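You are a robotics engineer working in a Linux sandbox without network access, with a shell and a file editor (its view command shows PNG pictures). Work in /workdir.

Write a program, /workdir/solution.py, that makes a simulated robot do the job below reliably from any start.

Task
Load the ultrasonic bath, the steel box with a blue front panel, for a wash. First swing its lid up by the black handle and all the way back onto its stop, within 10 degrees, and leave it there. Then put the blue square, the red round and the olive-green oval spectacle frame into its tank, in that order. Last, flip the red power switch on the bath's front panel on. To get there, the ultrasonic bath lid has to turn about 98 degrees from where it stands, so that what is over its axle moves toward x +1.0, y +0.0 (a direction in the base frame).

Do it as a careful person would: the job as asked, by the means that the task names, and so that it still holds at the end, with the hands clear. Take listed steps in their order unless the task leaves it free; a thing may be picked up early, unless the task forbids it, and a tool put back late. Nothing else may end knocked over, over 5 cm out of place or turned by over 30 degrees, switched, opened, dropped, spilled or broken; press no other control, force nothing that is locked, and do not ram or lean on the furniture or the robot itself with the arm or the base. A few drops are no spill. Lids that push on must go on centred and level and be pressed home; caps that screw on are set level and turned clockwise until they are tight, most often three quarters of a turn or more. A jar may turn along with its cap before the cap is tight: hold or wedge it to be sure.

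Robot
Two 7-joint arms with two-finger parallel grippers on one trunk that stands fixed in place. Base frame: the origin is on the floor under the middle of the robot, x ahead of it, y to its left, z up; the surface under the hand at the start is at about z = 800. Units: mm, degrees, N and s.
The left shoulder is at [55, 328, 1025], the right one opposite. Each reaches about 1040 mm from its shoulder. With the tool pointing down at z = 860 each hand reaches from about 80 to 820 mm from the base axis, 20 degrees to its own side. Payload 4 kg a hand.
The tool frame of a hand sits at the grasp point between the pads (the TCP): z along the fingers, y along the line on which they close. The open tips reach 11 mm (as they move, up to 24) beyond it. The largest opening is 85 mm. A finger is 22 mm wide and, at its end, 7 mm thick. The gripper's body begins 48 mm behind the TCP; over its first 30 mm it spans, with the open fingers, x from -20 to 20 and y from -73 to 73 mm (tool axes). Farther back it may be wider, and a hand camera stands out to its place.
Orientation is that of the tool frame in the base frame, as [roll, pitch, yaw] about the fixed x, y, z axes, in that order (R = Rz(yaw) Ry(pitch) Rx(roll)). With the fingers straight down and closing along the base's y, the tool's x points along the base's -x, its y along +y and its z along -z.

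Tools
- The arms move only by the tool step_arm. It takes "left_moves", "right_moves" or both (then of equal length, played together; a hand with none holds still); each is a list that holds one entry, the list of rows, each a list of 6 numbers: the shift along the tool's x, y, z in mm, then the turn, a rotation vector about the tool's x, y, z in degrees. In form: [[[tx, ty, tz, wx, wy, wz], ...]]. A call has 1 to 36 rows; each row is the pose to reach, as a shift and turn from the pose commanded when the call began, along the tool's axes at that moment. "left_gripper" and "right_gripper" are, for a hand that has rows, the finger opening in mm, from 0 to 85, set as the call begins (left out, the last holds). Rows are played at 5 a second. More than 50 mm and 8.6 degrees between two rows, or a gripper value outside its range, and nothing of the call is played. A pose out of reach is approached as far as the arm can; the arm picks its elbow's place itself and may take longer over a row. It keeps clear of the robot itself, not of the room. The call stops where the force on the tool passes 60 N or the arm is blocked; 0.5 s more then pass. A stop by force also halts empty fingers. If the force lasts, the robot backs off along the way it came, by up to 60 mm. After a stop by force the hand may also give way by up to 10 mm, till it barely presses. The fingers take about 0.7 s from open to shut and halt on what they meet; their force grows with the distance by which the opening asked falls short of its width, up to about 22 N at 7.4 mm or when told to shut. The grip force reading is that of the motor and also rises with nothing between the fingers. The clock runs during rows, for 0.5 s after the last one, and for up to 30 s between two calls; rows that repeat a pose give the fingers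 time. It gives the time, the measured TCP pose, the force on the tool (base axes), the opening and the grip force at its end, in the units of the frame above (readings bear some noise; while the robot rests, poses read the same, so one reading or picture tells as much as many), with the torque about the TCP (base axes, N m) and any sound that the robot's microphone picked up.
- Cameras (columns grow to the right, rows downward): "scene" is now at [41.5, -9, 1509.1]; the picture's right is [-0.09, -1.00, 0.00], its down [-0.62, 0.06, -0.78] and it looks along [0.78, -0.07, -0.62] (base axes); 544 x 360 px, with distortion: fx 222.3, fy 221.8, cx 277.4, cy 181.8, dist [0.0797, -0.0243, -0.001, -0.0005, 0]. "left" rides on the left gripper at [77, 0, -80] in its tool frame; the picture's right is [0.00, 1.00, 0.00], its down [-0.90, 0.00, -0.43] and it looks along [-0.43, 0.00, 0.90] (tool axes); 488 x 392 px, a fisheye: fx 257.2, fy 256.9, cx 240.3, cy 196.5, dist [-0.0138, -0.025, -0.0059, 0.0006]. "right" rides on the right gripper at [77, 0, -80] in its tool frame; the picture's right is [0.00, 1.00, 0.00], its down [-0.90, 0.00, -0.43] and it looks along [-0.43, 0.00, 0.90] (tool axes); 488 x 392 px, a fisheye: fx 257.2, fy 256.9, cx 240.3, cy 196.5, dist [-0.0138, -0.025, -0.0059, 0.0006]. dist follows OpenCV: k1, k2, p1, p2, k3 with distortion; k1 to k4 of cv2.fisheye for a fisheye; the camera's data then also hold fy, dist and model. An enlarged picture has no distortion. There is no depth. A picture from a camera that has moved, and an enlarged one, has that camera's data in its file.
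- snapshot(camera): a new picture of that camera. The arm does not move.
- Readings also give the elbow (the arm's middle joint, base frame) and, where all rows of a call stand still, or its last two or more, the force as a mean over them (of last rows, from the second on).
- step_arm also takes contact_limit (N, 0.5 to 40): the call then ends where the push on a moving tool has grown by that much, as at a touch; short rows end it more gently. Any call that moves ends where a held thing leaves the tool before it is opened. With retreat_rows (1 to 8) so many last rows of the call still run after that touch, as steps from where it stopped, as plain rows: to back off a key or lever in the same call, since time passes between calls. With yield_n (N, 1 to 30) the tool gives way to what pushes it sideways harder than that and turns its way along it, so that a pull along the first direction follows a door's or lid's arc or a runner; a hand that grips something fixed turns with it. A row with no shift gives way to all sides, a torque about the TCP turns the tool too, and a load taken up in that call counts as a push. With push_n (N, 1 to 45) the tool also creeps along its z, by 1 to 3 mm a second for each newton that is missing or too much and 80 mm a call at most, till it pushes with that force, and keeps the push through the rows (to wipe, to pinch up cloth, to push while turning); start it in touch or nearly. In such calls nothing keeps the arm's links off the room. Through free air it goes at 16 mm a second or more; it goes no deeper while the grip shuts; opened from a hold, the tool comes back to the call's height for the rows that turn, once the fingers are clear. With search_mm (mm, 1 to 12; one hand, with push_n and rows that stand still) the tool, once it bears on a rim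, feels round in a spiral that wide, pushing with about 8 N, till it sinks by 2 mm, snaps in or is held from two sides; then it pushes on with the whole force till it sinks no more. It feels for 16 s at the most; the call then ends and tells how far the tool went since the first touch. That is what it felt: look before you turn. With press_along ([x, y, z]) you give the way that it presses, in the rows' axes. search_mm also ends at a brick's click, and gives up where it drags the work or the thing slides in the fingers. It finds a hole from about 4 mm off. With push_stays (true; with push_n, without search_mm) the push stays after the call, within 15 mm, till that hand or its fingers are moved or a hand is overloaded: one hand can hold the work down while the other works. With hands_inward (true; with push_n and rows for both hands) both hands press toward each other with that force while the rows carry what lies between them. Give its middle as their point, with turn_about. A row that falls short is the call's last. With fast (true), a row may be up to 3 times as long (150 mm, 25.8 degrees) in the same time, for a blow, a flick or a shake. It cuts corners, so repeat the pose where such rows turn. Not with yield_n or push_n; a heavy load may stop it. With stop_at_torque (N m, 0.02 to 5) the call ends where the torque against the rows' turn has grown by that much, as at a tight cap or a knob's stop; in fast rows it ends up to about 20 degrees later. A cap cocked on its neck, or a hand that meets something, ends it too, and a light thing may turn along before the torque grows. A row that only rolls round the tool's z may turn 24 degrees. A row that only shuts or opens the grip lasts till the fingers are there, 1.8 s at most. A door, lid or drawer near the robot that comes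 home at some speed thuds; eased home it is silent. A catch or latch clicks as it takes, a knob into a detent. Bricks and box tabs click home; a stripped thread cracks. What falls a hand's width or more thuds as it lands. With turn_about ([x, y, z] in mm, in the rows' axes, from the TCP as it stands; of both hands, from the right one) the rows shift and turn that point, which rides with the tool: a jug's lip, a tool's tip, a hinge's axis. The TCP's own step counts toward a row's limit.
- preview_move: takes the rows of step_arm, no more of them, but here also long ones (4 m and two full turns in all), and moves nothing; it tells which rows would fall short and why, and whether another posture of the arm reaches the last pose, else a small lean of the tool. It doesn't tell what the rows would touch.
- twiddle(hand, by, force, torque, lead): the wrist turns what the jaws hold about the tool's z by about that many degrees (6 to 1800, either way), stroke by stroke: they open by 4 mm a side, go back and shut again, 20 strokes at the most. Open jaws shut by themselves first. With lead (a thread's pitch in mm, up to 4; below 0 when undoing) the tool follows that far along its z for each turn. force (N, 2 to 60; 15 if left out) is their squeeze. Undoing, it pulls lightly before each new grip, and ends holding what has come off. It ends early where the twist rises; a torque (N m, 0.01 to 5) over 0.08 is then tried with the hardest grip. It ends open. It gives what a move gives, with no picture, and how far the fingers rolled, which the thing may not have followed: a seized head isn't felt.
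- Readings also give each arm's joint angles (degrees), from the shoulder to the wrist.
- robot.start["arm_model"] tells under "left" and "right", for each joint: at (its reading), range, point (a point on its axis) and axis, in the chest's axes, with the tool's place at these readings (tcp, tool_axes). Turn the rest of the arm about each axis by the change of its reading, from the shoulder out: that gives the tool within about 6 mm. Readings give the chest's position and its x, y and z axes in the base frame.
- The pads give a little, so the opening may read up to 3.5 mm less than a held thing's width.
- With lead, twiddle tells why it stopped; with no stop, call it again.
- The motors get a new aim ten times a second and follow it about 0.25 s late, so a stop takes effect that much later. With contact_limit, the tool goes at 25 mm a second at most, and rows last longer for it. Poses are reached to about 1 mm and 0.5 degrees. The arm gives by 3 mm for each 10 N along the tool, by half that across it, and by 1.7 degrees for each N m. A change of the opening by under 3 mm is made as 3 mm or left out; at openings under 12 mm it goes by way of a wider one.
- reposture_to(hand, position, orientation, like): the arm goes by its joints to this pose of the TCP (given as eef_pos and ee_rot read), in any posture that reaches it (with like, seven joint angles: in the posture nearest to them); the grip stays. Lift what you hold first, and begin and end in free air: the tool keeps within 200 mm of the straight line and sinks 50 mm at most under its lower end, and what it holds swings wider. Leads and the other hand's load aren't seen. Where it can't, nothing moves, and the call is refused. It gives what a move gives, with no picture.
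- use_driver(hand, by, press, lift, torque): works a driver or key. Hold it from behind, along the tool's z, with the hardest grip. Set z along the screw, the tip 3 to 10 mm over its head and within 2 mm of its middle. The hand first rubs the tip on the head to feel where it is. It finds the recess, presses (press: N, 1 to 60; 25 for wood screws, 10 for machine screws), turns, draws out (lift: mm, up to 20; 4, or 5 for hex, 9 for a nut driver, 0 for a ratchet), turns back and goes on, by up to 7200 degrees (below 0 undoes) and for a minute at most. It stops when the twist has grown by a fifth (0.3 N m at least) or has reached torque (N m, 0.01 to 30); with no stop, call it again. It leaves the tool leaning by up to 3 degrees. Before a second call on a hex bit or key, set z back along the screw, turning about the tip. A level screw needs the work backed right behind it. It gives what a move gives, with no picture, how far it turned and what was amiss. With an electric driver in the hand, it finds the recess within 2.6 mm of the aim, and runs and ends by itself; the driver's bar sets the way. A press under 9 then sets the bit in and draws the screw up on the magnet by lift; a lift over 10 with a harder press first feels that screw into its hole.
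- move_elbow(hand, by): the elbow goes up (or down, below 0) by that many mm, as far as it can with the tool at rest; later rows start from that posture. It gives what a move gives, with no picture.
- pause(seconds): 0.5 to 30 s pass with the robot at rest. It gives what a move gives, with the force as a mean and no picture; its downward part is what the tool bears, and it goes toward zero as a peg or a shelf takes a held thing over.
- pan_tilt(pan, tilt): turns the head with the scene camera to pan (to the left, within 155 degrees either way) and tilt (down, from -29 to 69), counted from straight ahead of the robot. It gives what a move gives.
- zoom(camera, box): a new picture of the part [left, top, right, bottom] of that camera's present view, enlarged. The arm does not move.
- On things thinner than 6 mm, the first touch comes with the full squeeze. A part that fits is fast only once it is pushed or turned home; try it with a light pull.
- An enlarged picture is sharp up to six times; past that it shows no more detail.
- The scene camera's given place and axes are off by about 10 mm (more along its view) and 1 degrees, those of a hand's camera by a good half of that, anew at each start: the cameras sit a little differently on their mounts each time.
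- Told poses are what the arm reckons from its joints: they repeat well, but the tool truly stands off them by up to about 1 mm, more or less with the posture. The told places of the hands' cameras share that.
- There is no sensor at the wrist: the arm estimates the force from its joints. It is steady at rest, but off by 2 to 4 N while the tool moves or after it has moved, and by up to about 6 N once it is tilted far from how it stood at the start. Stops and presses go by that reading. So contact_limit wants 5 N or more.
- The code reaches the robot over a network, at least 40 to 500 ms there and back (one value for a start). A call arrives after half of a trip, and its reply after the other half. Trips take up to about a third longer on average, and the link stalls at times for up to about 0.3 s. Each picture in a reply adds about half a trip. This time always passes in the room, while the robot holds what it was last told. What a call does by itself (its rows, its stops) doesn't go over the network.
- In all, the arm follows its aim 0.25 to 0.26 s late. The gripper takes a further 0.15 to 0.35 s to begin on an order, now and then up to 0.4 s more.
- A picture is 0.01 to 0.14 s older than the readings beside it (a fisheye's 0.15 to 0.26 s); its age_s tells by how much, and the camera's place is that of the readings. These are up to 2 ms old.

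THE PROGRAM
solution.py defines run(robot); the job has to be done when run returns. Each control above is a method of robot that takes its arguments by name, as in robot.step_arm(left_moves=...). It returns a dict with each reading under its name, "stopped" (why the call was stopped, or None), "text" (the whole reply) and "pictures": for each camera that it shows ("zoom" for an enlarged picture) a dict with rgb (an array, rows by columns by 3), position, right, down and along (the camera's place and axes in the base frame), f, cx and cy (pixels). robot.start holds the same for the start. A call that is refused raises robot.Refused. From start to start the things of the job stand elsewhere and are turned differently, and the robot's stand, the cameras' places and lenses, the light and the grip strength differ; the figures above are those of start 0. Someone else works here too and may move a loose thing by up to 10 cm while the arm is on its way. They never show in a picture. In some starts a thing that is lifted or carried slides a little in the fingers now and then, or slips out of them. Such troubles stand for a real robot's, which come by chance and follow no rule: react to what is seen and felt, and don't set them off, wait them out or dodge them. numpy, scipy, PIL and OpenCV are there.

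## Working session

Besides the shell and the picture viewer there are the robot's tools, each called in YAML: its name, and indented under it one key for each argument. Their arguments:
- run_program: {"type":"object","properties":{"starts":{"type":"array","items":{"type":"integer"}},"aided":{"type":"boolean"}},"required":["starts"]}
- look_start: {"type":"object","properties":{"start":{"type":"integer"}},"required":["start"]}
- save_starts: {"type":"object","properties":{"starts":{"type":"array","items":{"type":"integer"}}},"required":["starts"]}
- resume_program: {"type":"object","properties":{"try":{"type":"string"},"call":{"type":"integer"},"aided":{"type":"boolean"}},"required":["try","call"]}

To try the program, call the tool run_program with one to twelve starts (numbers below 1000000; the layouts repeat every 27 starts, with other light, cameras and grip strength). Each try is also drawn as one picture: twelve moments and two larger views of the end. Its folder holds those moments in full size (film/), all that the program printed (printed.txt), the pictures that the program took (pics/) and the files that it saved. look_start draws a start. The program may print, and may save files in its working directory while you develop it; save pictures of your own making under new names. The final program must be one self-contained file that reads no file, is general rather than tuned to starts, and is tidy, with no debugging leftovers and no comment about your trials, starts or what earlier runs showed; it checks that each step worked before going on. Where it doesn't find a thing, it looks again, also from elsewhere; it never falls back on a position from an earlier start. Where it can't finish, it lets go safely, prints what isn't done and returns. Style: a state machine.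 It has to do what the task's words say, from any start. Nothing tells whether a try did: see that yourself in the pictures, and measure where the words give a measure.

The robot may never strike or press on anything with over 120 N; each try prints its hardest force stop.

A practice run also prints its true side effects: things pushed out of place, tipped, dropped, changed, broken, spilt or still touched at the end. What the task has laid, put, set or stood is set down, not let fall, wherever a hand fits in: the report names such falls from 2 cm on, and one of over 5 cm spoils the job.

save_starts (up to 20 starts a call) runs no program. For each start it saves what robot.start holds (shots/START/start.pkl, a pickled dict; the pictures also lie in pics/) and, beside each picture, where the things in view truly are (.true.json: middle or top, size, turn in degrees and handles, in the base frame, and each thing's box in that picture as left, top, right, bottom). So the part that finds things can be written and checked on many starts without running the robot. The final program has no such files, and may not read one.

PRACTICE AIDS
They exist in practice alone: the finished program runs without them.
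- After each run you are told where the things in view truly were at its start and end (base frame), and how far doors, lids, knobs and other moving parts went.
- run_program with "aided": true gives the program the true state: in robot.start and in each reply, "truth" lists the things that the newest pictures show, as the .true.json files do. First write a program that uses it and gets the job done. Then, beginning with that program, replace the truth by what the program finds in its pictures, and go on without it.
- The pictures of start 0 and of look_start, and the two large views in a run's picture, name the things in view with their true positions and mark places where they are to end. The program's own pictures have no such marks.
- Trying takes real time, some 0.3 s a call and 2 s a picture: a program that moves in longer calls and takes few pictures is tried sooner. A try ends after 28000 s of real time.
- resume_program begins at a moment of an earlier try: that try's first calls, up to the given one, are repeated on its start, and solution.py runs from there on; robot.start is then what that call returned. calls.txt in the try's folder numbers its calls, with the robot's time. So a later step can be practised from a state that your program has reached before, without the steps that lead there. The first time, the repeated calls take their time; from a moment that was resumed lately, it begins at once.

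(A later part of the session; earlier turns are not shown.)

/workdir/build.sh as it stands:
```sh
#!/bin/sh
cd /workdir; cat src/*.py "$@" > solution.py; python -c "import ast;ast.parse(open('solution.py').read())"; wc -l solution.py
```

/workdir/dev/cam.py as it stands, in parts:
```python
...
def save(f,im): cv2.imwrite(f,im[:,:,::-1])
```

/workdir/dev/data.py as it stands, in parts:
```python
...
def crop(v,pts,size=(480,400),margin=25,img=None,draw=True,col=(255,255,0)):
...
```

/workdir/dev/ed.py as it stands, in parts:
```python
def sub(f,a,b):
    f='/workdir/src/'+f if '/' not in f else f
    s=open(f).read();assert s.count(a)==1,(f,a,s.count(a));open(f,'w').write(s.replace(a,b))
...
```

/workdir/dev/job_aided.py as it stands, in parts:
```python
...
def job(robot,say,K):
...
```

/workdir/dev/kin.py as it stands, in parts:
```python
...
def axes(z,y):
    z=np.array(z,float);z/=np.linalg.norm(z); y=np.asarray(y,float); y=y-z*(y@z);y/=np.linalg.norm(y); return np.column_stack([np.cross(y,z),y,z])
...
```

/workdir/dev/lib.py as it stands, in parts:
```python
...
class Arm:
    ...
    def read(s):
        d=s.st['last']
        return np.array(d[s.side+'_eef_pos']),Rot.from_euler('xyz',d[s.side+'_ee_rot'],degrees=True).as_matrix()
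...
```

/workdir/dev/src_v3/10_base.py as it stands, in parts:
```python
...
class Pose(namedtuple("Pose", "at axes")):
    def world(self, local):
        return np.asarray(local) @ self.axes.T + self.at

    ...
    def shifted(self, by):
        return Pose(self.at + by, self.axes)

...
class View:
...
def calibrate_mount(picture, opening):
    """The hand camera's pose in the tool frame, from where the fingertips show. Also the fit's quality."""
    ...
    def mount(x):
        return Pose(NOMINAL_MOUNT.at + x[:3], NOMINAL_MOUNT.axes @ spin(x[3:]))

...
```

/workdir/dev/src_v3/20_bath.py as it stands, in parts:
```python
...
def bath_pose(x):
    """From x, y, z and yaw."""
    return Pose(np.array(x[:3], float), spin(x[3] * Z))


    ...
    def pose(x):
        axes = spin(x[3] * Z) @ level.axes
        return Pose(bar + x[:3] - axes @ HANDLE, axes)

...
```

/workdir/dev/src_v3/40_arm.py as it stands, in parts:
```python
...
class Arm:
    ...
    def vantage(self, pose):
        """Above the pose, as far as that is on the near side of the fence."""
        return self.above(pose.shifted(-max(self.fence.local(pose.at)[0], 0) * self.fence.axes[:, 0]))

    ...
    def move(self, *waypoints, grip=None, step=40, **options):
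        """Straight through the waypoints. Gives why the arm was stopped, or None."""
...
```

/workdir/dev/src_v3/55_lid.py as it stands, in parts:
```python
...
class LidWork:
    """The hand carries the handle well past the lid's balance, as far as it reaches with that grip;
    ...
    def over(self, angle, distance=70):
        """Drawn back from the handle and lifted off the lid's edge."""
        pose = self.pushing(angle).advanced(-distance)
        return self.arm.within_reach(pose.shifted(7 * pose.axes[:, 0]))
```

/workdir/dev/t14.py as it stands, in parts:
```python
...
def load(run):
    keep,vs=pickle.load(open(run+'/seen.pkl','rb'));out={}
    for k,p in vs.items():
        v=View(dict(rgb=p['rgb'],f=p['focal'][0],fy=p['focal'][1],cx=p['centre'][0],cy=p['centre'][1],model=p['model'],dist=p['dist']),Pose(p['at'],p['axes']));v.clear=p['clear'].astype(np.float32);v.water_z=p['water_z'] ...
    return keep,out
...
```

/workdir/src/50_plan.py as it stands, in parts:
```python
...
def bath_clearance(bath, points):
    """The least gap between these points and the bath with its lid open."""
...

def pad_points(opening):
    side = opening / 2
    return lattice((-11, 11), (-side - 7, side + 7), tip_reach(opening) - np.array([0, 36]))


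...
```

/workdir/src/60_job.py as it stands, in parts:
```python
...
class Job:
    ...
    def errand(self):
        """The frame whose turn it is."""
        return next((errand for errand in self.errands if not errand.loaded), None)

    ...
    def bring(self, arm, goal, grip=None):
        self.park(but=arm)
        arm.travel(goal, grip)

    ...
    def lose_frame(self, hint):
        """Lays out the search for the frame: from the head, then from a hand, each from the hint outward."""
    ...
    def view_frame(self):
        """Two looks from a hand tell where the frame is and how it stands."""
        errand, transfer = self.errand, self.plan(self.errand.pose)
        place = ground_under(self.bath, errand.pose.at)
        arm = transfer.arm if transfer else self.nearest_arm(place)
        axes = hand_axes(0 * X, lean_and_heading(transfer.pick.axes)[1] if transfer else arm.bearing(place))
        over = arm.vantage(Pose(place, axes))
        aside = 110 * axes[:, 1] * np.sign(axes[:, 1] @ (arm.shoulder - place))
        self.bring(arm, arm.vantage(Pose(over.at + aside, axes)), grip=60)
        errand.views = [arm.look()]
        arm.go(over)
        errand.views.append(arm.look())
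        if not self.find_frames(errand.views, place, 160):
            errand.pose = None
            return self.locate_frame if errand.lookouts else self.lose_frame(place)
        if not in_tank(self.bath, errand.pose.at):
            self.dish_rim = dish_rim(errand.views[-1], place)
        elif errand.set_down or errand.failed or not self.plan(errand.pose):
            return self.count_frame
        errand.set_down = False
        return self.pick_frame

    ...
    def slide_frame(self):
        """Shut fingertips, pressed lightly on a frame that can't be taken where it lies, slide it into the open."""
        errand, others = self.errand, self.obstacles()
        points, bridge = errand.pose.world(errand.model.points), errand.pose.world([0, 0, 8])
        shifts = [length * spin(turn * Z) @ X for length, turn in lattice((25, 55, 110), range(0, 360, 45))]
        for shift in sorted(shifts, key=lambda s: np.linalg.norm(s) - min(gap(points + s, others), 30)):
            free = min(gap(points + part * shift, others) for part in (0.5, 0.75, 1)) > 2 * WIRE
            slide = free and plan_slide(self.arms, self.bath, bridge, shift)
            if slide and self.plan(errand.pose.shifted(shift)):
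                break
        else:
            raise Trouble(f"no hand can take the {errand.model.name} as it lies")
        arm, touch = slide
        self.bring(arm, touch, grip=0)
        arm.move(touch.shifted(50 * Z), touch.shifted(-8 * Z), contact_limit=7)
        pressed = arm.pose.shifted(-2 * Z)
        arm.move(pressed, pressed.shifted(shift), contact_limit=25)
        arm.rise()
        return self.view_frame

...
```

```bash
cd /workdir && cat dev/digest.py | head -40; for s in 0 11 16 9; do echo == $s; grep -E "TROUBLE|slide_frame" runs/020_start$s/log.txt; grep -A7 "===== check_tank oval" runs/020_start$s/log.txt | grep -E "search|true" | cut -c1-130; done; python - <<'E'
from PIL import Image
import glob
im=Image.new('RGB',(976,784))
for i,s in enumerate((0,11,16,9)):
    fs=sorted(glob.glob(f'/workdir/runs/020_start{s}/pics/*scene.png'))
    im.paste(Image.open(fs[-1]).crop((200,60,440,253)).resize((488,392),Image.LANCZOS),((i%2)*488,(i//2)*392))
im.save('/tmp/v.png')
E
```

```text
import sys,glob,re,collections
for d in sorted(sum([glob.glob(a) for a in sys.argv[1:]],[]),key=lambda s:(s.split('_')[0],int(s.split('start')[-1]))):
    L=open(d+'/log.txt').read().split('\n');st='';q=collections.defaultdict(list);out=[];arms='';elb=[]
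    for l in L:
        if l.startswith('# ====='): st=l.split()[2:];
        m=re.match(r'# (search|confirm)_frame (\w+) (\w+) frame ([\d.]+)',l)
        if m and len(st)>1 and m[3]==st[1]: q[st[0][:5]].append(float(m[4]))
        if l.startswith('# plan_transfer') and st[0]=='pick_frame': arms+=l.split()[2][0]
        if 'TROUBLE' in l: out.append(l[10:70])
        if l.startswith('# lid_angle'): q['lid'].append(float(l.split()[-1]) if 'None' not in l else -1)
        if l.startswith('# reds'): q['reds'].append(float(l.split()[2]))
        if 'reposture' in l or 'move_elbow' in l: q['rep'].append(1)
        m=re.search(r'elb (\d+)',l)
        if m: elb.append(int(m[1]))
    print(d.split('/')[-1],arms,' '.join('%s %.2f'%(k,min(q[k])) for k in('locat','view_','pick_','lift_','check') if q[k]),'lid',q['lid'],'reds',[int(x) for x in q['reds']],'rep',len(q['rep']),'elb',min(elb),out)
== 0
# TROUBLE the hand is empty
# TROUBLE the hand is empty
# TROUBLE the hand is empty
# search_frame blue square frame 0.8811196 [ 634.6 -166.8  902.1] y[ 94 -32  -7] z[32 95 -7]
#       true [635.0, -165.0, 901.0] 162.0 90
# search_frame red round frame 0.88631666 [664.  -70.2 918.3] y[74 67 -7] z[-9 20 98]
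#       true [664.0, -70.0, 917.0] -137.0 0
# search_frame olive oval frame 0.9039974 [635.8  -8.  914.1] y[-95 -31  -1] z[  3 -14  99]
#       true [638.0, -8.0, 914.0] 18.0 0
== 11
# TROUBLE the hand is empty
# TROUBLE the hand is empty
# TROUBLE the hand is empty
# search_frame blue square frame 0.90886277 [ 656.2 -154.8  899.5] y[-100    1    0] z[ -1 -99 -10]
#       true [658.0, -154.0, 901.0] -1.0 90
# search_frame red round frame 0.8456313 [650.7 -83.1 896. ] y[100   0  -1] z[  0  98 -17]
#       true [653.0, -84.0, 901.0] 180.0 90
# search_frame olive oval frame 0.81070346 [642.2  -8.4 901.2] y[-100    6    6] z[ -7 -98 -21]
#       true [643.0, -9.0, 901.0] -2.0 90
== 16
# TROUBLE the hand is empty
# TROUBLE the hand is empty
# TROUBLE the hand is empty
# search_frame blue square frame 0.8522672 [ 654.2 -172.5  899.1] y[100  -1  -3] z[  1 100  -7]
#       true [656.0, -172.0, 901.0] 180.0 90
# search_frame red round frame 0.8722644 [635.5 -94.4 917.7] y[ 98 -17   8] z[ -8   1 100]
#       true [637.0, -96.0, 917.0] 168.0 0
# search_frame olive oval frame 0.8025012 [650.6 -21.1 902.7] y[-86 -50  -9] z[ 51 -85 -14]
#       true [653.0, -22.0, 901.0] 30.0 90
== 9
# TROUBLE the hand is empty
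# TROUBLE the hand is empty
# TROUBLE the hand is empty
# search_frame blue square frame 0.9034013 [ 651.9 -216.   917.6] y[100   0  -3] z[  3   0 100]
#       true [653.0, -219.0, 915.0] -179.0 0
# search_frame red round frame 0.85083604 [ 652.1 -149.4  899.5] y[100   0  -8] z[ -1  99 -10]
#       true [653.0, -151.0, 901.0] -179.0 90
# search_frame olive oval frame 0.8610655 [660.9 -55.  898.9] y[90 43 -1] z[-43  89 -14]
#       true [661.0, -57.0, 901.0] -153.0 90
```

View /tmp/v.png

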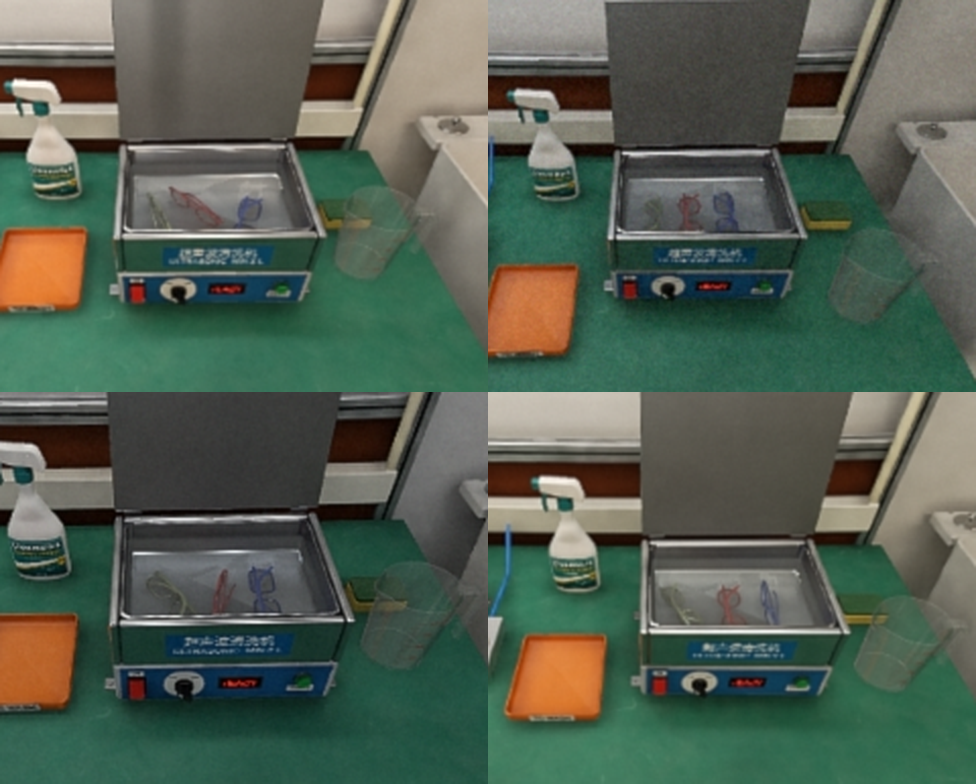

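```bash
cd /workdir && sed -n 176,203p runs/019_start0/log.txt | cut -c1-140; sed -n 1,3p runs/019_start0/calls.txt | cut -c1-200; sed -n 96,112p runs/019_start0/calls.txt | cut -c1-120; grep -A3 "===== check_tank square" runs/019_start0/log.txt | cut -c1-140; grep calibrate_mount runs/019_start0/log.txt
```

```text
106 step_arm left 207.4 [654.5, 157.4, 1065.2] F [0.6, -1.4, 0.7] w 0.0 q [  21.   50.   13.   26.   -6.  106. -104.] elb 1295 []
107 step_arm left 209.2 [654.5, 157.4, 1065.2] F [0.4, -1.4, 0.7] w 8.0 q [  21.   50.   13.   26.   -6.  106. -104.] elb 1295 []
108 step_arm left 210.4 [653.0, 155.1, 1099.3] F [0.9, -0.7, 0.6] w 8.0 q [  18.   54.    4.    9.    1.  118. -106.] elb 1269 ['left hand o
109 step_arm left 214.2 [420.0, 530.3, 1137.9] F [1.0, -0.1, -0.8] w 8.0 q [-26.  13.   4.  74.  -1.  92. -15.] elb 1434 []
# ===== locate_frame round
110 pan_tilt []
111 zoom ['4.10 times; it has an f, cx and cy of its own']
# search_frame red round frame 0.85123056 [567.6 108.5 809.2] y[-99  12   6] z[-12 -99   0]
#       true [590.0, 112.0, 807.0] -8.0 90
# search_frame olive oval frame 0.81287426 [683.7 228.1 820.5] y[  0 100  -1] z[  0   1 100]
#       true [706.0, 230.0, 824.0] -90.0 1
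# ===== view_frame round
# plan_transfer  None
# plan_transfer  None
# plan_transfer  None
112 preview_move ['every row is in reach']
113 step_arm left 221.2 [611.7, 209.3, 1066.1] F [-0.6, -0.8, 2.2] w 60.4 q [  6.  37. -14.  51.   9.  92.   6.] elb 1361 []
115 snapshot ['taken']
116 step_arm left 223.6 [566.6, 108.1, 1065.2] F [0.2, -1.9, -0.6] w 60.4 q [ 17.  35. -15.  55.   9.  90.  -6.] elb 1370 []
118 snapshot ['taken']
# search_frame red round frame 0.7680324 [587.8 112.  807.5] y[-99  14   0] z[-13 -97 -21]
#       true [590.0, 112.0, 807.0] -8.0 90
# search_frame olive oval frame 0.85320324 [701.5 230.6 827.6] y[  1 100  -6] z[  4   6 100]
#       true [706.0, 230.0, 824.0] -90.0 1
# dish_rim  344 pts [613.9 227.9 821. ]
# ===== pick_frame round
# plan_transfer  None
# plan_transfer  None
1 7.8 s reposture_to
2 17.2 s reposture_to
3 18.4 s pan_tilt
96 193.1 s snapshot
97 193.9 s step_arm
98 196.3 s step_arm
99 198.1 s step_arm
100 199.5 s step_arm
101 201.2 s step_arm
102 203.2 s step_arm
103 204.8 s step_arm
104 205.9 s pause
105 206.0 s snapshot
106 207.4 s step_arm
107 209.2 s step_arm
108 210.4 s step_arm
109 214.2 s step_arm
110 215.3 s pan_tilt
111 215.4 s zoom
112 216.7 s preview_move
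# ===== check_tank square
84 snapshot ['taken']
# search_frame blue square frame 0.84691507 [ 634.2 -101.5  900. ] y[-100    1    3] z[ -1 -98 -17]
#       true [636.0, -101.0, 901.0] 0.0 90
# calibrate_mount  [ 74.9  -4.2 -72.7] y[-90   0 -43] z[-43   0  90] 0.96
# calibrate_mount  [ 79.2  -2.9 -84.1] y[-90  -1 -43] z[-43   0  90] 0.97
```

```bash
cd /workdir && cat > dev/resume.py <<'E'
_run=run
def run(robot):
    s=pickle.load(open('/workdir/runs/019_start0/start.pkl','rb')) if False else pickle.load(open('/workdir/shots/0/start.pkl','rb'))
    robot.start={**s,**{k:v for k,v in robot.start.items() if k!='pictures'}}
    _run(robot)
def sabotage(robot,job,now):
    for arm in job.arms: arm.mount=calibrate_mount(robot.start['pictures'][arm.side],85.2)[0]
    job.bath=bath_pose([666.2,-100.6,800.1,0]);job.lid_on_stop=True;job.lid=98;job.bath_arm=job.arms[1];job.lid_work=LidWork(job.bath_arm,job.bath)
    for a in job.arms: a.fence=job.bath.shifted(-10*X)
    job.errands[0].loaded=True;job.errands[0].pose=Pose(np.array([634.2,-101.5,900]),np.column_stack([-Z,-X,Y]))
    job.lose_frame(np.array([654.5,157.4,1065]))
    job.make_room=job.next_state
E
sed -i "s#pickle.load(open('/workdir/runs/019_start0/start.pkl','rb')) if False else ##" dev/resume.py
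./build.sh dev/spy.py dev/resume.py
```

```text
1479 solution.py
```

resume_program:
  try: "019_start0"
  call: 109
  aided: true

```text
start 0: the program ran to its end; ended at 483 s after 151 calls; force stops 0; side effects: none; picture: runs/021_start0/film.png
truly, at the start (base frame, mm): ultrasonic bath lid middle [663.0, -100.0, 985.0], turned to -0.0 degrees (shut 0.0, open 98.0); square spectacle frame middle [585.0, 230.0, 825.0], turned -90.0 degrees; round spectacle frame middle [645.0, 230.0, 827.0], turned -90.0 degrees; oval spectacle frame middle [706.0, 230.0, 824.0], turned -90.0 degrees; ultrasonic bath power switch middle [526.0, 35.0, 845.0], turned to -0.0 degrees (shut 0.0, open 20.0); ultrasonic bath start button middle [528.0, -220.0, 856.0], slid to -0.0 (shut 0.0, open 4.0); measuring jug middle [639.0, -420.0, 872.0], turned -90.0 degrees; right temple middle [591.0, 226.0, 830.0], turned to 0.0 degrees (shut 0.0, open 90.0); left temple middle [600.0, 233.0, 830.0], turned to 8.0 degrees (shut 8.0, open 90.0); blow-off stand air button middle [635.0, 400.0, 846.0], slid to -0.0 (shut 0.0, open 4.0); unwashed dish middle [619.0, 230.0, 811.0], turned -90.0 degrees; right temple middle [651.0, 226.0, 830.0], turned to 0.0 degrees (shut 0.0, open 90.0); left temple middle [660.0, 233.0, 830.0], turned to 8.0 degrees (shut 8.0, open 90.0); ultrasonic bath timer middle [523.0, -38.0, 847.0], turned to 0.0 degrees (shut 0.0, open 90.0)
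truly, at the end (base frame, mm): ultrasonic bath lid middle [813.0, -100.0, 1121.0], turned to 98.0 degrees (shut 0.0, open 98.0); ultrasonic tank middle [665.0, -100.0, 934.0], turned -90.0 degrees; round spectacle frame middle [539.0, 114.0, 807.0], turned 1.0 degrees; oval spectacle frame middle [706.0, 230.0, 824.0], turned -90.0 degrees; ultrasonic bath power switch middle [526.0, 35.0, 845.0], turned to -0.0 degrees (shut 0.0, open 20.0); measuring jug middle [639.0, -420.0, 872.0], turned -90.0 degrees; blow-off stand air button middle [635.0, 400.0, 846.0], slid to -0.0 (shut 0.0, open 4.0); ultrasonic bath start button middle [528.0, -220.0, 856.0], slid to -0.0 (shut 0.0, open 4.0); plano lens blank middle [375.0, 820.0, 804.0], turned 90.0 degrees
truly, parts that move: ultrasonic bath lid turns from 0 (shut) to 98 (open) degrees: -0 at the start, -0 to 98 on the way, 98 at the end; ultrasonic bath power switch turns from 0 (shut) to 20 (open) degrees: -0 at the start, -0 to -0 on the way, -0 at the end; ultrasonic bath start button slides from 0 (shut) to 4 (open) mm: -0 at the start, -0 to -0 on the way, -0 at the end; right temple turns from 0 (shut) to 90 (open) degrees: 0 at the start, 0 to 0 on the way, 0 at the end; left temple turns from 8 (shut) to 90 (open) degrees: 8 at the start, 8 to 8 on the way, 8 at the end; blow-off stand air button slides from 0 (shut) to 4 (open) mm: -0 at the start, -0 to -0 on the way, -0 at the end; right temple turns from 0 (shut) to 90 (open) degrees: 0 at the start, 0 to 0 on the way, 0 at the end; left temple turns from 8 (shut) to 90 (open) degrees: 8 at the start, 8 to 8 on the way, 8 at the end
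The red round frame is not to be found.
Not done: the red round frame is not in the tank; the olive oval frame is not in the tank; the power is not on
```

```bash
cd /workdir; grep -v -E "preview|pan_tilt|zoom|snapshot" runs/021_start0/log.txt | cut -c1-150 | head -70; ls runs/021_start0/pics | grep png | head -12
```

```text
# calibrate_mount  [ 74.9  -4.2 -72.7] y[-90   0 -43] z[-43   0  90] 0.96
# calibrate_mount  [ 79.2  -2.9 -84.1] y[-90  -1 -43] z[-43   0  90] 0.97
# ===== locate_frame round
# search_frame red round frame 0.8502789 [569.8 108.6 807.1] y[-99  13   6] z[-13 -99   0]
#       true [590.0, 112.0, 807.0] -8.0 90
# search_frame olive oval frame 0.8131743 [683.7 228.1 820.5] y[  0 100  -1] z[  0   1 100]
#       true [706.0, 230.0, 824.0] -90.0 1
# ===== view_frame round
# plan_transfer  None
# plan_transfer  None
# plan_transfer  None
# plan_transfer  None
# plan_transfer  None
# plan_transfer  None
# plan_transfer  None
# plan_transfer  None
# plan_transfer  None
# plan_transfer  None
# plan_transfer  None
# plan_transfer  None
4 step_arm left 223.6 [525.7, 7.2, 1064.0] F [-0.1, -2.0, -0.1] w 60.4 q [ 26.  39. -20.  50.  12.  93. -18.] elb 1355 []
7 step_arm left 226.1 [570.7, 109.5, 1065.4] F [-0.1, -0.6, 0.6] w 60.4 q [ 14.  37. -21.  53.  12.  92.  -8.] elb 1363 []
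# search_frame red round frame 0.00 None
#       true [590.0, 112.0, 807.0] -8.0 90
# search_frame olive oval frame 0.8011731 [702.4 231.8 823.9] y[  1 100  -1] z[  1   1 100]
#       true [706.0, 230.0, 824.0] -90.0 1
# ===== locate_frame round
10 step_arm left 234.6 [420.8, 530.3, 1140.7] F [0.3, -0.9, 0.0] w 60.4 q [-27.  13.   3.  74.  -1.  93. -15.] elb 1434 []
# search_frame red round frame 0.8534637 [568.7 109.  807.1] y[-99  11   6] z[-11 -99   0]
#       true [590.0, 112.0, 807.0] -8.0 90
# search_frame olive oval frame 0.7713612 [697.5 234.  822. ] y[ -7 100   4] z[ 81   8 -59]
#       true [706.0, 230.0, 824.0] -90.0 1
# ===== view_frame round
# plan_transfer  None
# plan_transfer  None
# plan_transfer  None
# plan_transfer  None
# plan_transfer  None
# plan_transfer  None
# plan_transfer  None
# plan_transfer  None
# plan_transfer  None
# plan_transfer  None
# plan_transfer  None
# plan_transfer  None
14 step_arm left 242.0 [611.2, 209.6, 1064.2] F [0.6, -0.7, 1.0] w 60.4 q [  5.  38. -18.  51.  11.  93.   4.] elb 1358 []
17 step_arm left 244.4 [568.3, 109.5, 1065.0] F [0.5, -0.8, 0.3] w 60.4 q [ 15.  36. -18.  54.  11.  92.  -7.] elb 1365 []
# search_frame red round frame 0.7688452 [587.4 112.  805.1] y[-99  15  -2] z[-14 -98 -17]
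#       true [590.0, 112.0, 807.0] -8.0 90
# search_frame olive oval frame 0.8612949 [701.9 231.8 824.9] y[  0 100  -2] z[  4   2 100]
#       true [706.0, 230.0, 824.0] -90.0 1
# dish_rim  345 pts [614.7 228.  821. ]
# ===== pick_frame round
# plan_transfer  None
# plan_transfer  None
# ===== slide_frame round
# plan_transfer  None
# plan_transfer  None
# plan_transfer  None
# plan_transfer  None
# plan_transfer  right w46 o58 pick [498.2 120.  828.5] [-11.9   1.7   0.   -8.4]
21 step_arm left 254.3 [582.6, 115.7, 1065.5] F [-0.6, -1.9, 0.2] w 0.0 q [-10.  26. -29.  80. -13.  59.  13.] elb 1403 []
22 step_arm left 264.0 [582.4, 115.6, 848.2] F [0.7, -1.3, 2.6] w 0.0 q [-11.  43. -31.  99. -11.  26.  23.] elb 1333 ["stopped in row 7 (left hand): 
23 step_arm left 267.0 [529.3, 115.9, 848.6] F [4.6, -2.8, 5.5] w 0.0 q [-14.  39. -34. 110. -13.  19.  24.] elb 1352 []
24 step_arm left 269.0 [518.1, 137.2, 1062.6] F [-0.7, -2.2, -0.2] w 0.0 q [-21.  18. -37.  93. -16.  55.  16.] elb 1425 []
# ===== view_frame round
# plan_transfer  None
# plan_transfer  None
26 step_arm left 271.8 [545.8, 9.0, 1064.6] F [0.8, -2.2, 0.5] w 60.0 q [ 25.  42. -23.  45.  15.  96. -19.] elb 1341 []
29 step_arm left 274.1 [587.6, 112.5, 1065.2] F [-0.2, 0.5, -0.4] w 60.0 q [ 13.  39. -23.  49.  14.  94.  -8.] elb 1352 []
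136_zoom.png
140_left.png
144_left.png
147_zoom.png
152_left.png
155_left.png
166_left.png
169_left.png
172_zoom.png
177_right.png
180_right.png
184_zoom.png
```

```bash
cd /workdir && grep -v -E "preview|pan_tilt|zoom|snapshot|plan_transfer  None|oval|706.0" runs/021_start0/log.txt | cut -c1-120 | sed -n 34,110p; python - <<'E'
from PIL import Image
fs=['166_left','169_left','177_right','180_right']
im=Image.new('RGB',(976,784))
for i,f in enumerate(fs): im.paste(Image.open(f'runs/021_start0/pics/{f}.png'),((i%2)*488,(i//2)*392))
im.save('/tmp/v.png')
E
```

```text
32 step_arm left 281.7 [421.2, 530.5, 1139.5] F [0.7, -1.9, -0.1] w 60.0 q [-31.  14.  -3.  73.   1.  93. -17.] elb 1433
# search_frame red round frame 0.8348528 [517.8 111.3 809.3] y[-100   -4    6] z[   4 -100    0]
#       true [539.0, 114.0, 807.0] 1.0 90
# ===== view_frame round
# plan_transfer  right w47 o69 pick [482.8 111.6 826.6] [-8.  -0.3  0.   2.2]
36 step_arm right 289.5 [522.0, 1.2, 1064.4] F [-1.8, -2.4, -1.7] w 60.4 q [ 20.  42. -40.  49.  26.  96. -47.] elb 1339
39 step_arm right 291.9 [517.5, 111.8, 1065.3] F [-0.3, -1.0, -0.1] w 60.4 q [ 37.  53. -35.  24.  29. 105. -50.] elb 12
# search_frame red round frame 0.14843807 [538.8 112.6 805.5] y[-100   -1   -2] z[  1 -99 -14]
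#       true [539.0, 114.0, 807.0] 1.0 90
# ===== locate_frame round
42 step_arm right 301.6 [420.3, -531.1, 1140.1] F [-0.6, -2.5, -0.4] w 60.4 q [-47.  15. -25.  73.   6.  93. -21.] elb 1
# search_frame red round frame 0.00 None
#       true [539.0, 114.0, 807.0] 1.0 90
# search_frame red round frame 0.5438353 [457.8 122.  825.7] y[ 81 -46 -37] z[54 83 15]
#       true [539.0, 114.0, 807.0] 1.0 90
48 step_arm right 310.9 [656.2, -99.4, 1064.5] F [-1.6, -1.3, -1.2] w 60.4 q [ 15.  54. -35.  23.  29. 106.  -8.] elb 12
# search_frame blue square frame 0.87798584 [ 636.6 -102.3  900.7] y[-100    2    3] z[ -3 -98 -21]
#       true [636.0, -101.0, 901.0] 0.0 90
# search_frame red round frame 0.00 None
#       true [539.0, 114.0, 807.0] 1.0 90
52 step_arm right 314.1 [655.8, -110.6, 1065.3] F [-1.2, -1.6, -0.7] w 60.4 q [ 13.  52. -35.  27.  28. 103. -10.] elb 1
# search_frame blue square frame 0.8500724 [ 636.7 -101.8  903.9] y[-100    2    3] z[ -3 -97 -24]
#       true [636.0, -101.0, 901.0] 0.0 90
# search_frame red round frame 0.00 None
#       true [539.0, 114.0, 807.0] 1.0 90
55 step_arm right 320.2 [419.6, -529.8, 1140.4] F [-0.7, -2.0, -0.6] w 60.4 q [-49.  16. -27.  73.   7.  93. -22.] elb 1
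# search_frame red round frame 0.59685826 [516.3 112.7 820.8] y[100   0   0] z[  0 -58 -82]
#       true [539.0, 114.0, 807.0] 1.0 90
# search_frame red round frame 0.30113333 [448.3 140.  832.3] y[-25  95  20] z[-42 -29  86]
#       true [539.0, 114.0, 807.0] 1.0 90
# search_frame red round frame 0.00 None
#       true [539.0, 114.0, 807.0] 1.0 90
# search_frame red round frame 0.00 None
#       true [539.0, 114.0, 807.0] 1.0 90
# search_frame red round frame 0.00 None
#       true [539.0, 114.0, 807.0] 1.0 90
# search_frame red round frame 0.00 None
#       true [539.0, 114.0, 807.0] 1.0 90
# search_frame red round frame 0.19081303 [ 942.9 -381.6  839.8] y[ 89  45 -12] z[ 45 -75  48]
#       true [539.0, 114.0, 807.0] 1.0 90
# search_frame red round frame 0.00 None
#       true [539.0, 114.0, 807.0] 1.0 90
# search_frame red round frame 0.00 None
#       true [539.0, 114.0, 807.0] 1.0 90
# search_frame red round frame 0.00 None
#       true [539.0, 114.0, 807.0] 1.0 90
# search_frame red round frame 0.00 None
#       true [539.0, 114.0, 807.0] 1.0 90
# search_frame red round frame 0.00 None
#       true [539.0, 114.0, 807.0] 1.0 90
# search_frame red round frame 0.00 None
#       true [539.0, 114.0, 807.0] 1.0 90
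83 step_arm left 358.3 [653.0, 157.3, 1065.1] F [0.3, -1.3, 0.5] w 60.0 q [ 11.  49. -19.  30.  15. 102.  -5.] elb 1305 
# search_frame red round frame 0.71101487 [536.  113.3 805.8] y[-100   -4   -3] z[  4 -99 -10]
#       true [539.0, 114.0, 807.0] 1.0 90
# ===== view_frame round
# plan_transfer  right w47 o69 pick [500.2 113.9 827.3] [-7.8 -4.3  0.   2.3]
86 step_arm left 366.2 [421.4, 530.1, 1140.0] F [1.6, -1.2, 0.5] w 60.0 q [-32.  14.  -4.  73.   1.  93. -17.] elb 1434 
88 step_arm right 370.7 [540.4, 3.9, 1064.4] F [-0.5, -2.1, -1.0] w 60.4 q [ 21.  45. -40.  44.  27.  98. -46.] elb 1326
91 step_arm right 373.8 [536.8, 113.0, 1065.9] F [1.0, -2.3, -0.5] w 60.4 q [ 35.  52. -36.  26.  30. 100. -49.] elb 128
# search_frame red round frame 0.24630703 [537.8 112.7 804.8] y[-100   -2   -2] z[  2 -99 -10]
#       true [539.0, 114.0, 807.0] 1.0 90
# ===== locate_frame round
94 step_arm right 383.8 [419.6, -528.9, 1139.1] F [-0.9, -2.2, -1.3] w 60.4 q [-47.  15. -26.  73.   7.  93. -22.] elb 1
96 step_arm left 388.2 [654.9, 109.2, 1065.1] F [2.3, -0.7, 0.8] w 60.0 q [ 16.  50. -20.  27.  16. 102.  -7.] elb 1296 
# search_frame red round frame 0.65558696 [538.5 114.5 811. ] y[-100   -3   -6] z[  4 -98 -17]
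#       true [539.0, 114.0, 807.0] 1.0 90
# ===== view_frame round
# plan_transfer  right w46 o58 pick [502.8 115.6 827.4] [-7.9 -4.2  0.   1.9]
99 step_arm left 396.1 [422.0, 530.8, 1139.9] F [1.1, -2.8, 1.3] w 60.0 q [-32.  14.  -4.  73.   1.  93. -17.] elb 1433 
101 step_arm right 400.6 [542.7, 4.5, 1065.3] F [-1.0, -1.8, -0.4] w 60.4 q [ 22.  45. -39.  43.  27.  98. -46.] elb 132
104 step_arm right 403.0 [538.7, 114.1, 1065.1] F [0.2, -2.3, -0.7] w 60.4 q [ 36.  52. -35.  25.  29. 101. -49.] elb 12
# search_frame red round frame 0.2877088 [538.1 113.  805.2] y[-100   -1   -1] z[  1 -99 -10]
#       true [539.0, 114.0, 807.0] 1.0 90
# ===== locate_frame round
107 step_arm right 412.2 [419.2, -530.4, 1140.3] F [-1.1, -1.7, -0.6] w 60.4 q [-48.  15. -27.  73.   7.  93. -22.] elb 
109 step_arm left 415.9 [518.2, 109.6, 1064.8] F [1.5, -0.6, 1.2] w 60.0 q [ 10.  30. -28.  66.  14.  87. -10.] elb 1389
```

View /tmp/v.png

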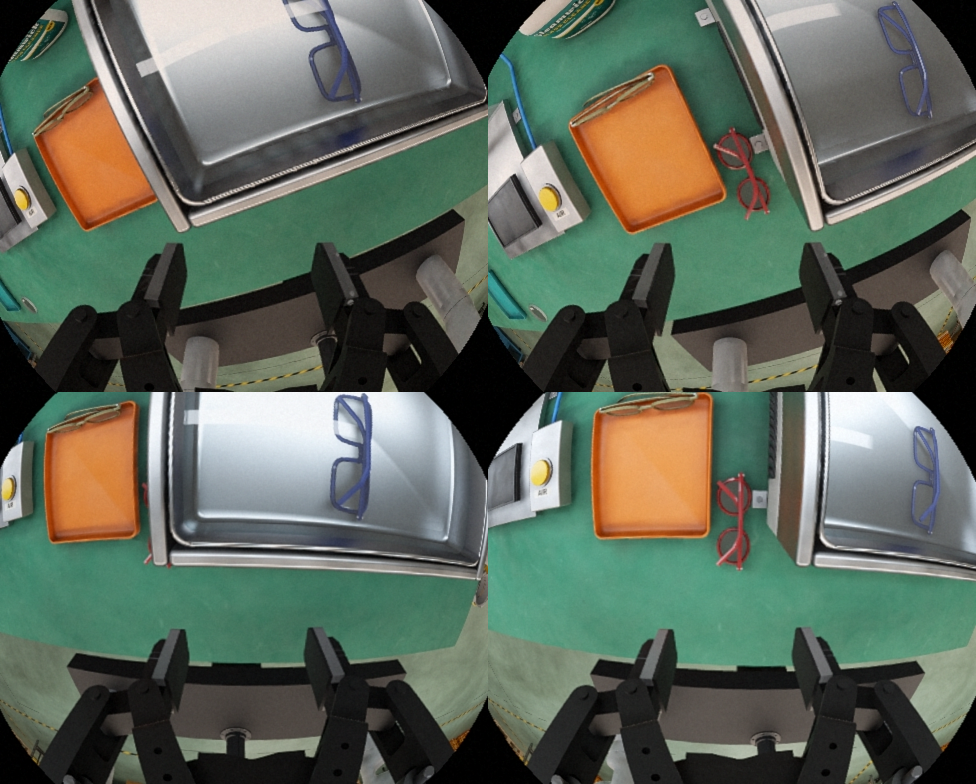

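```bash
cd /workdir/dev && python - <<'E'
from ed import *
sub('50_plan.py','''def pad_points(opening):''','''def side_vantage(arm, bath, over, place):
    """Beside a pose over the place: on the side where the bath doesn't hide it, else toward the shoulder."""
    def merit(pose):
        sight = np.linspace(place, pose.world(arm.mount.at), 20)
        return min(bath_clearance(bath, sight), 25), -np.linalg.norm(pose.at - arm.shoulder)

    return max((arm.vantage(over.shifted(side * over.axes[:, 1])) for side in (-110, 110)), key=merit)


def pad_points(opening):''')
sub('60_job.py','''        aside = 110 * axes[:, 1] * np.sign(axes[:, 1] @ (arm.shoulder - place))
        self.bring(arm, arm.vantage(Pose(over.at + aside, axes)), grip=60)
''','''        self.bring(arm, side_vantage(arm, self.bath, Pose(over.at, axes), place), grip=60)
''')
sub('60_job.py','''        arm.move(pressed, pressed.shifted(shift), contact_limit=25)
''','''        arm.move(pressed, pressed.shifted(shift), contact_limit=25)
        errand.pose = errand.pose.shifted(arm.pose.at - pressed.at)
''')
E
cd .. && ./build.sh dev/spy.py dev/resume.py
```

```text
1488 solution.py
```

resume_program:
  try: "019_start0"
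  call: 109
  aided: true

```text
start 0: the program ran to its end; ended at 386 s after 83 calls; force stops 0; side effects: none; picture: runs/022_start0/film.png
truly, at the start (base frame, mm): ultrasonic bath lid middle [663.0, -100.0, 985.0], turned to -0.0 degrees (shut 0.0, open 98.0); square spectacle frame middle [585.0, 230.0, 825.0], turned -90.0 degrees; round spectacle frame middle [645.0, 230.0, 827.0], turned -90.0 degrees; oval spectacle frame middle [706.0, 230.0, 824.0], turned -90.0 degrees; ultrasonic bath power switch middle [526.0, 35.0, 845.0], turned to -0.0 degrees (shut 0.0, open 20.0); ultrasonic bath start button middle [528.0, -220.0, 856.0], slid to -0.0 (shut 0.0, open 4.0); measuring jug middle [639.0, -420.0, 872.0], turned -90.0 degrees; right temple middle [591.0, 226.0, 830.0], turned to 0.0 degrees (shut 0.0, open 90.0); left temple middle [600.0, 233.0, 830.0], turned to 8.0 degrees (shut 8.0, open 90.0); blow-off stand air button middle [635.0, 400.0, 846.0], slid to -0.0 (shut 0.0, open 4.0); unwashed dish middle [619.0, 230.0, 811.0], turned -90.0 degrees; right temple middle [651.0, 226.0, 830.0], turned to 0.0 degrees (shut 0.0, open 90.0); left temple middle [660.0, 233.0, 830.0], turned to 8.0 degrees (shut 8.0, open 90.0); ultrasonic bath timer middle [523.0, -38.0, 847.0], turned to 0.0 degrees (shut 0.0, open 90.0)
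truly, at the end (base frame, mm): ultrasonic bath lid middle [813.0, -100.0, 1121.0], turned to 98.0 degrees (shut 0.0, open 98.0); ultrasonic tank middle [665.0, -100.0, 934.0], turned -90.0 degrees; ultrasonic bath power switch middle [526.0, 35.0, 847.0], turned to 20.0 degrees (shut 0.0, open 20.0); measuring jug middle [639.0, -420.0, 872.0], turned -90.0 degrees; blow-off stand air button middle [635.0, 400.0, 846.0], slid to -0.0 (shut 0.0, open 4.0); ultrasonic bath start button middle [528.0, -220.0, 856.0], slid to -0.0 (shut 0.0, open 4.0); plano lens blank middle [375.0, 820.0, 804.0], turned 90.0 degrees
truly, parts that move: ultrasonic bath lid turns from 0 (shut) to 98 (open) degrees: -0 at the start, -0 to 98 on the way, 98 at the end; ultrasonic bath power switch turns from 0 (shut) to 20 (open) degrees: -0 at the start, -0 to 20 on the way, 20 at the end; ultrasonic bath start button slides from 0 (shut) to 4 (open) mm: -0 at the start, -0 to -0 on the way, -0 at the end; right temple turns from 0 (shut) to 90 (open) degrees: 0 at the start, 0 to 0 on the way, 0 at the end; left temple turns from 8 (shut) to 90 (open) degrees: 8 at the start, 8 to 8 on the way, 8 at the end; blow-off stand air button slides from 0 (shut) to 4 (open) mm: -0 at the start, -0 to -0 on the way, -0 at the end; right temple turns from 0 (shut) to 90 (open) degrees: 0 at the start, 0 to 0 on the way, 0 at the end; left temple turns from 8 (shut) to 90 (open) degrees: 8 at the start, 8 to 8 on the way, 8 at the end
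Done.
```

```bash
cd /workdir; grep -E "=====|TROUBLE" runs/022_start0/log.txt | tr '\n' ' ' | sed 's/# =====//g'; echo; grep -A7 "===== check_tank oval" runs/022_start0/log.txt | grep -E "search|true" | cut -c1-130
./build.sh; python -m py_compile solution.py && echo compiled; awk 'length>120{print FILENAME": "FNR}' solution.py; grep -n -i -E "open\(|pickle|truth|spy|sabot|debug|start [0-9]|trial run|TODO|practice" solution.py; python - <<'E'
import ast,re,collections
s=open('/workdir/solution.py').read();t=ast.parse(s)
defs=set()
for n in ast.walk(t):
    if isinstance(n,(ast.FunctionDef,ast.ClassDef)): defs.add(n.name)
    if isinstance(n,ast.Name) and isinstance(n.ctx,ast.Store): defs.add(n.id)
    if isinstance(n,ast.Attribute) and isinstance(n.ctx,ast.Store): defs.add(n.attr)
    if isinstance(n,ast.arg): defs.add(n.arg)
    if isinstance(n,ast.alias): defs.add(n.asname or n.name)
used={n.id for n in ast.walk(t) if isinstance(n,ast.Name) and isinstance(n.ctx,ast.Load)}|{n.attr for n in ast.walk(t) if isinstance(n,ast.Attribute) and isinstance(n.ctx,ast.Load)}
print('unused:',sorted(defs-used))
from PIL import Image
import glob
Image.open(sorted(glob.glob('/workdir/runs/022_start0/pics/*scene.png'))[-1]).crop((200,60,440,253)).resize((720,580),Image.LANCZOS).save('/tmp/v.png')
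E
```

```text
 locate_frame round  view_frame round  pick_frame round  slide_frame round  view_frame round  pick_frame round  lift_frame round  set_down_frame round  check_tank round  count_frame round  view_frame oval  pick_frame oval  lift_frame oval  set_down_frame oval  check_tank oval  count_frame oval  press_switch  check_power 
# search_frame blue square frame 0.89991134 [ 635.1 -100.3  905.2] y[-100    1    7] z[ -2 -99 -14]
# search_frame red round frame 0.87948 [ 656.1 -188.9  900.5] y[-97  22   1] z[-22 -97  -7]
#       true [657.0, -186.0, 901.0] -13.0 90
# search_frame olive oval frame 0.92345953 [636.4 -24.9 912. ] y[100   4  -3] z[  3   7 100]
#       true [637.0, -25.0, 914.0] -179.0 0
1417 solution.py
compiled
unused: ['_', '__init__']
```

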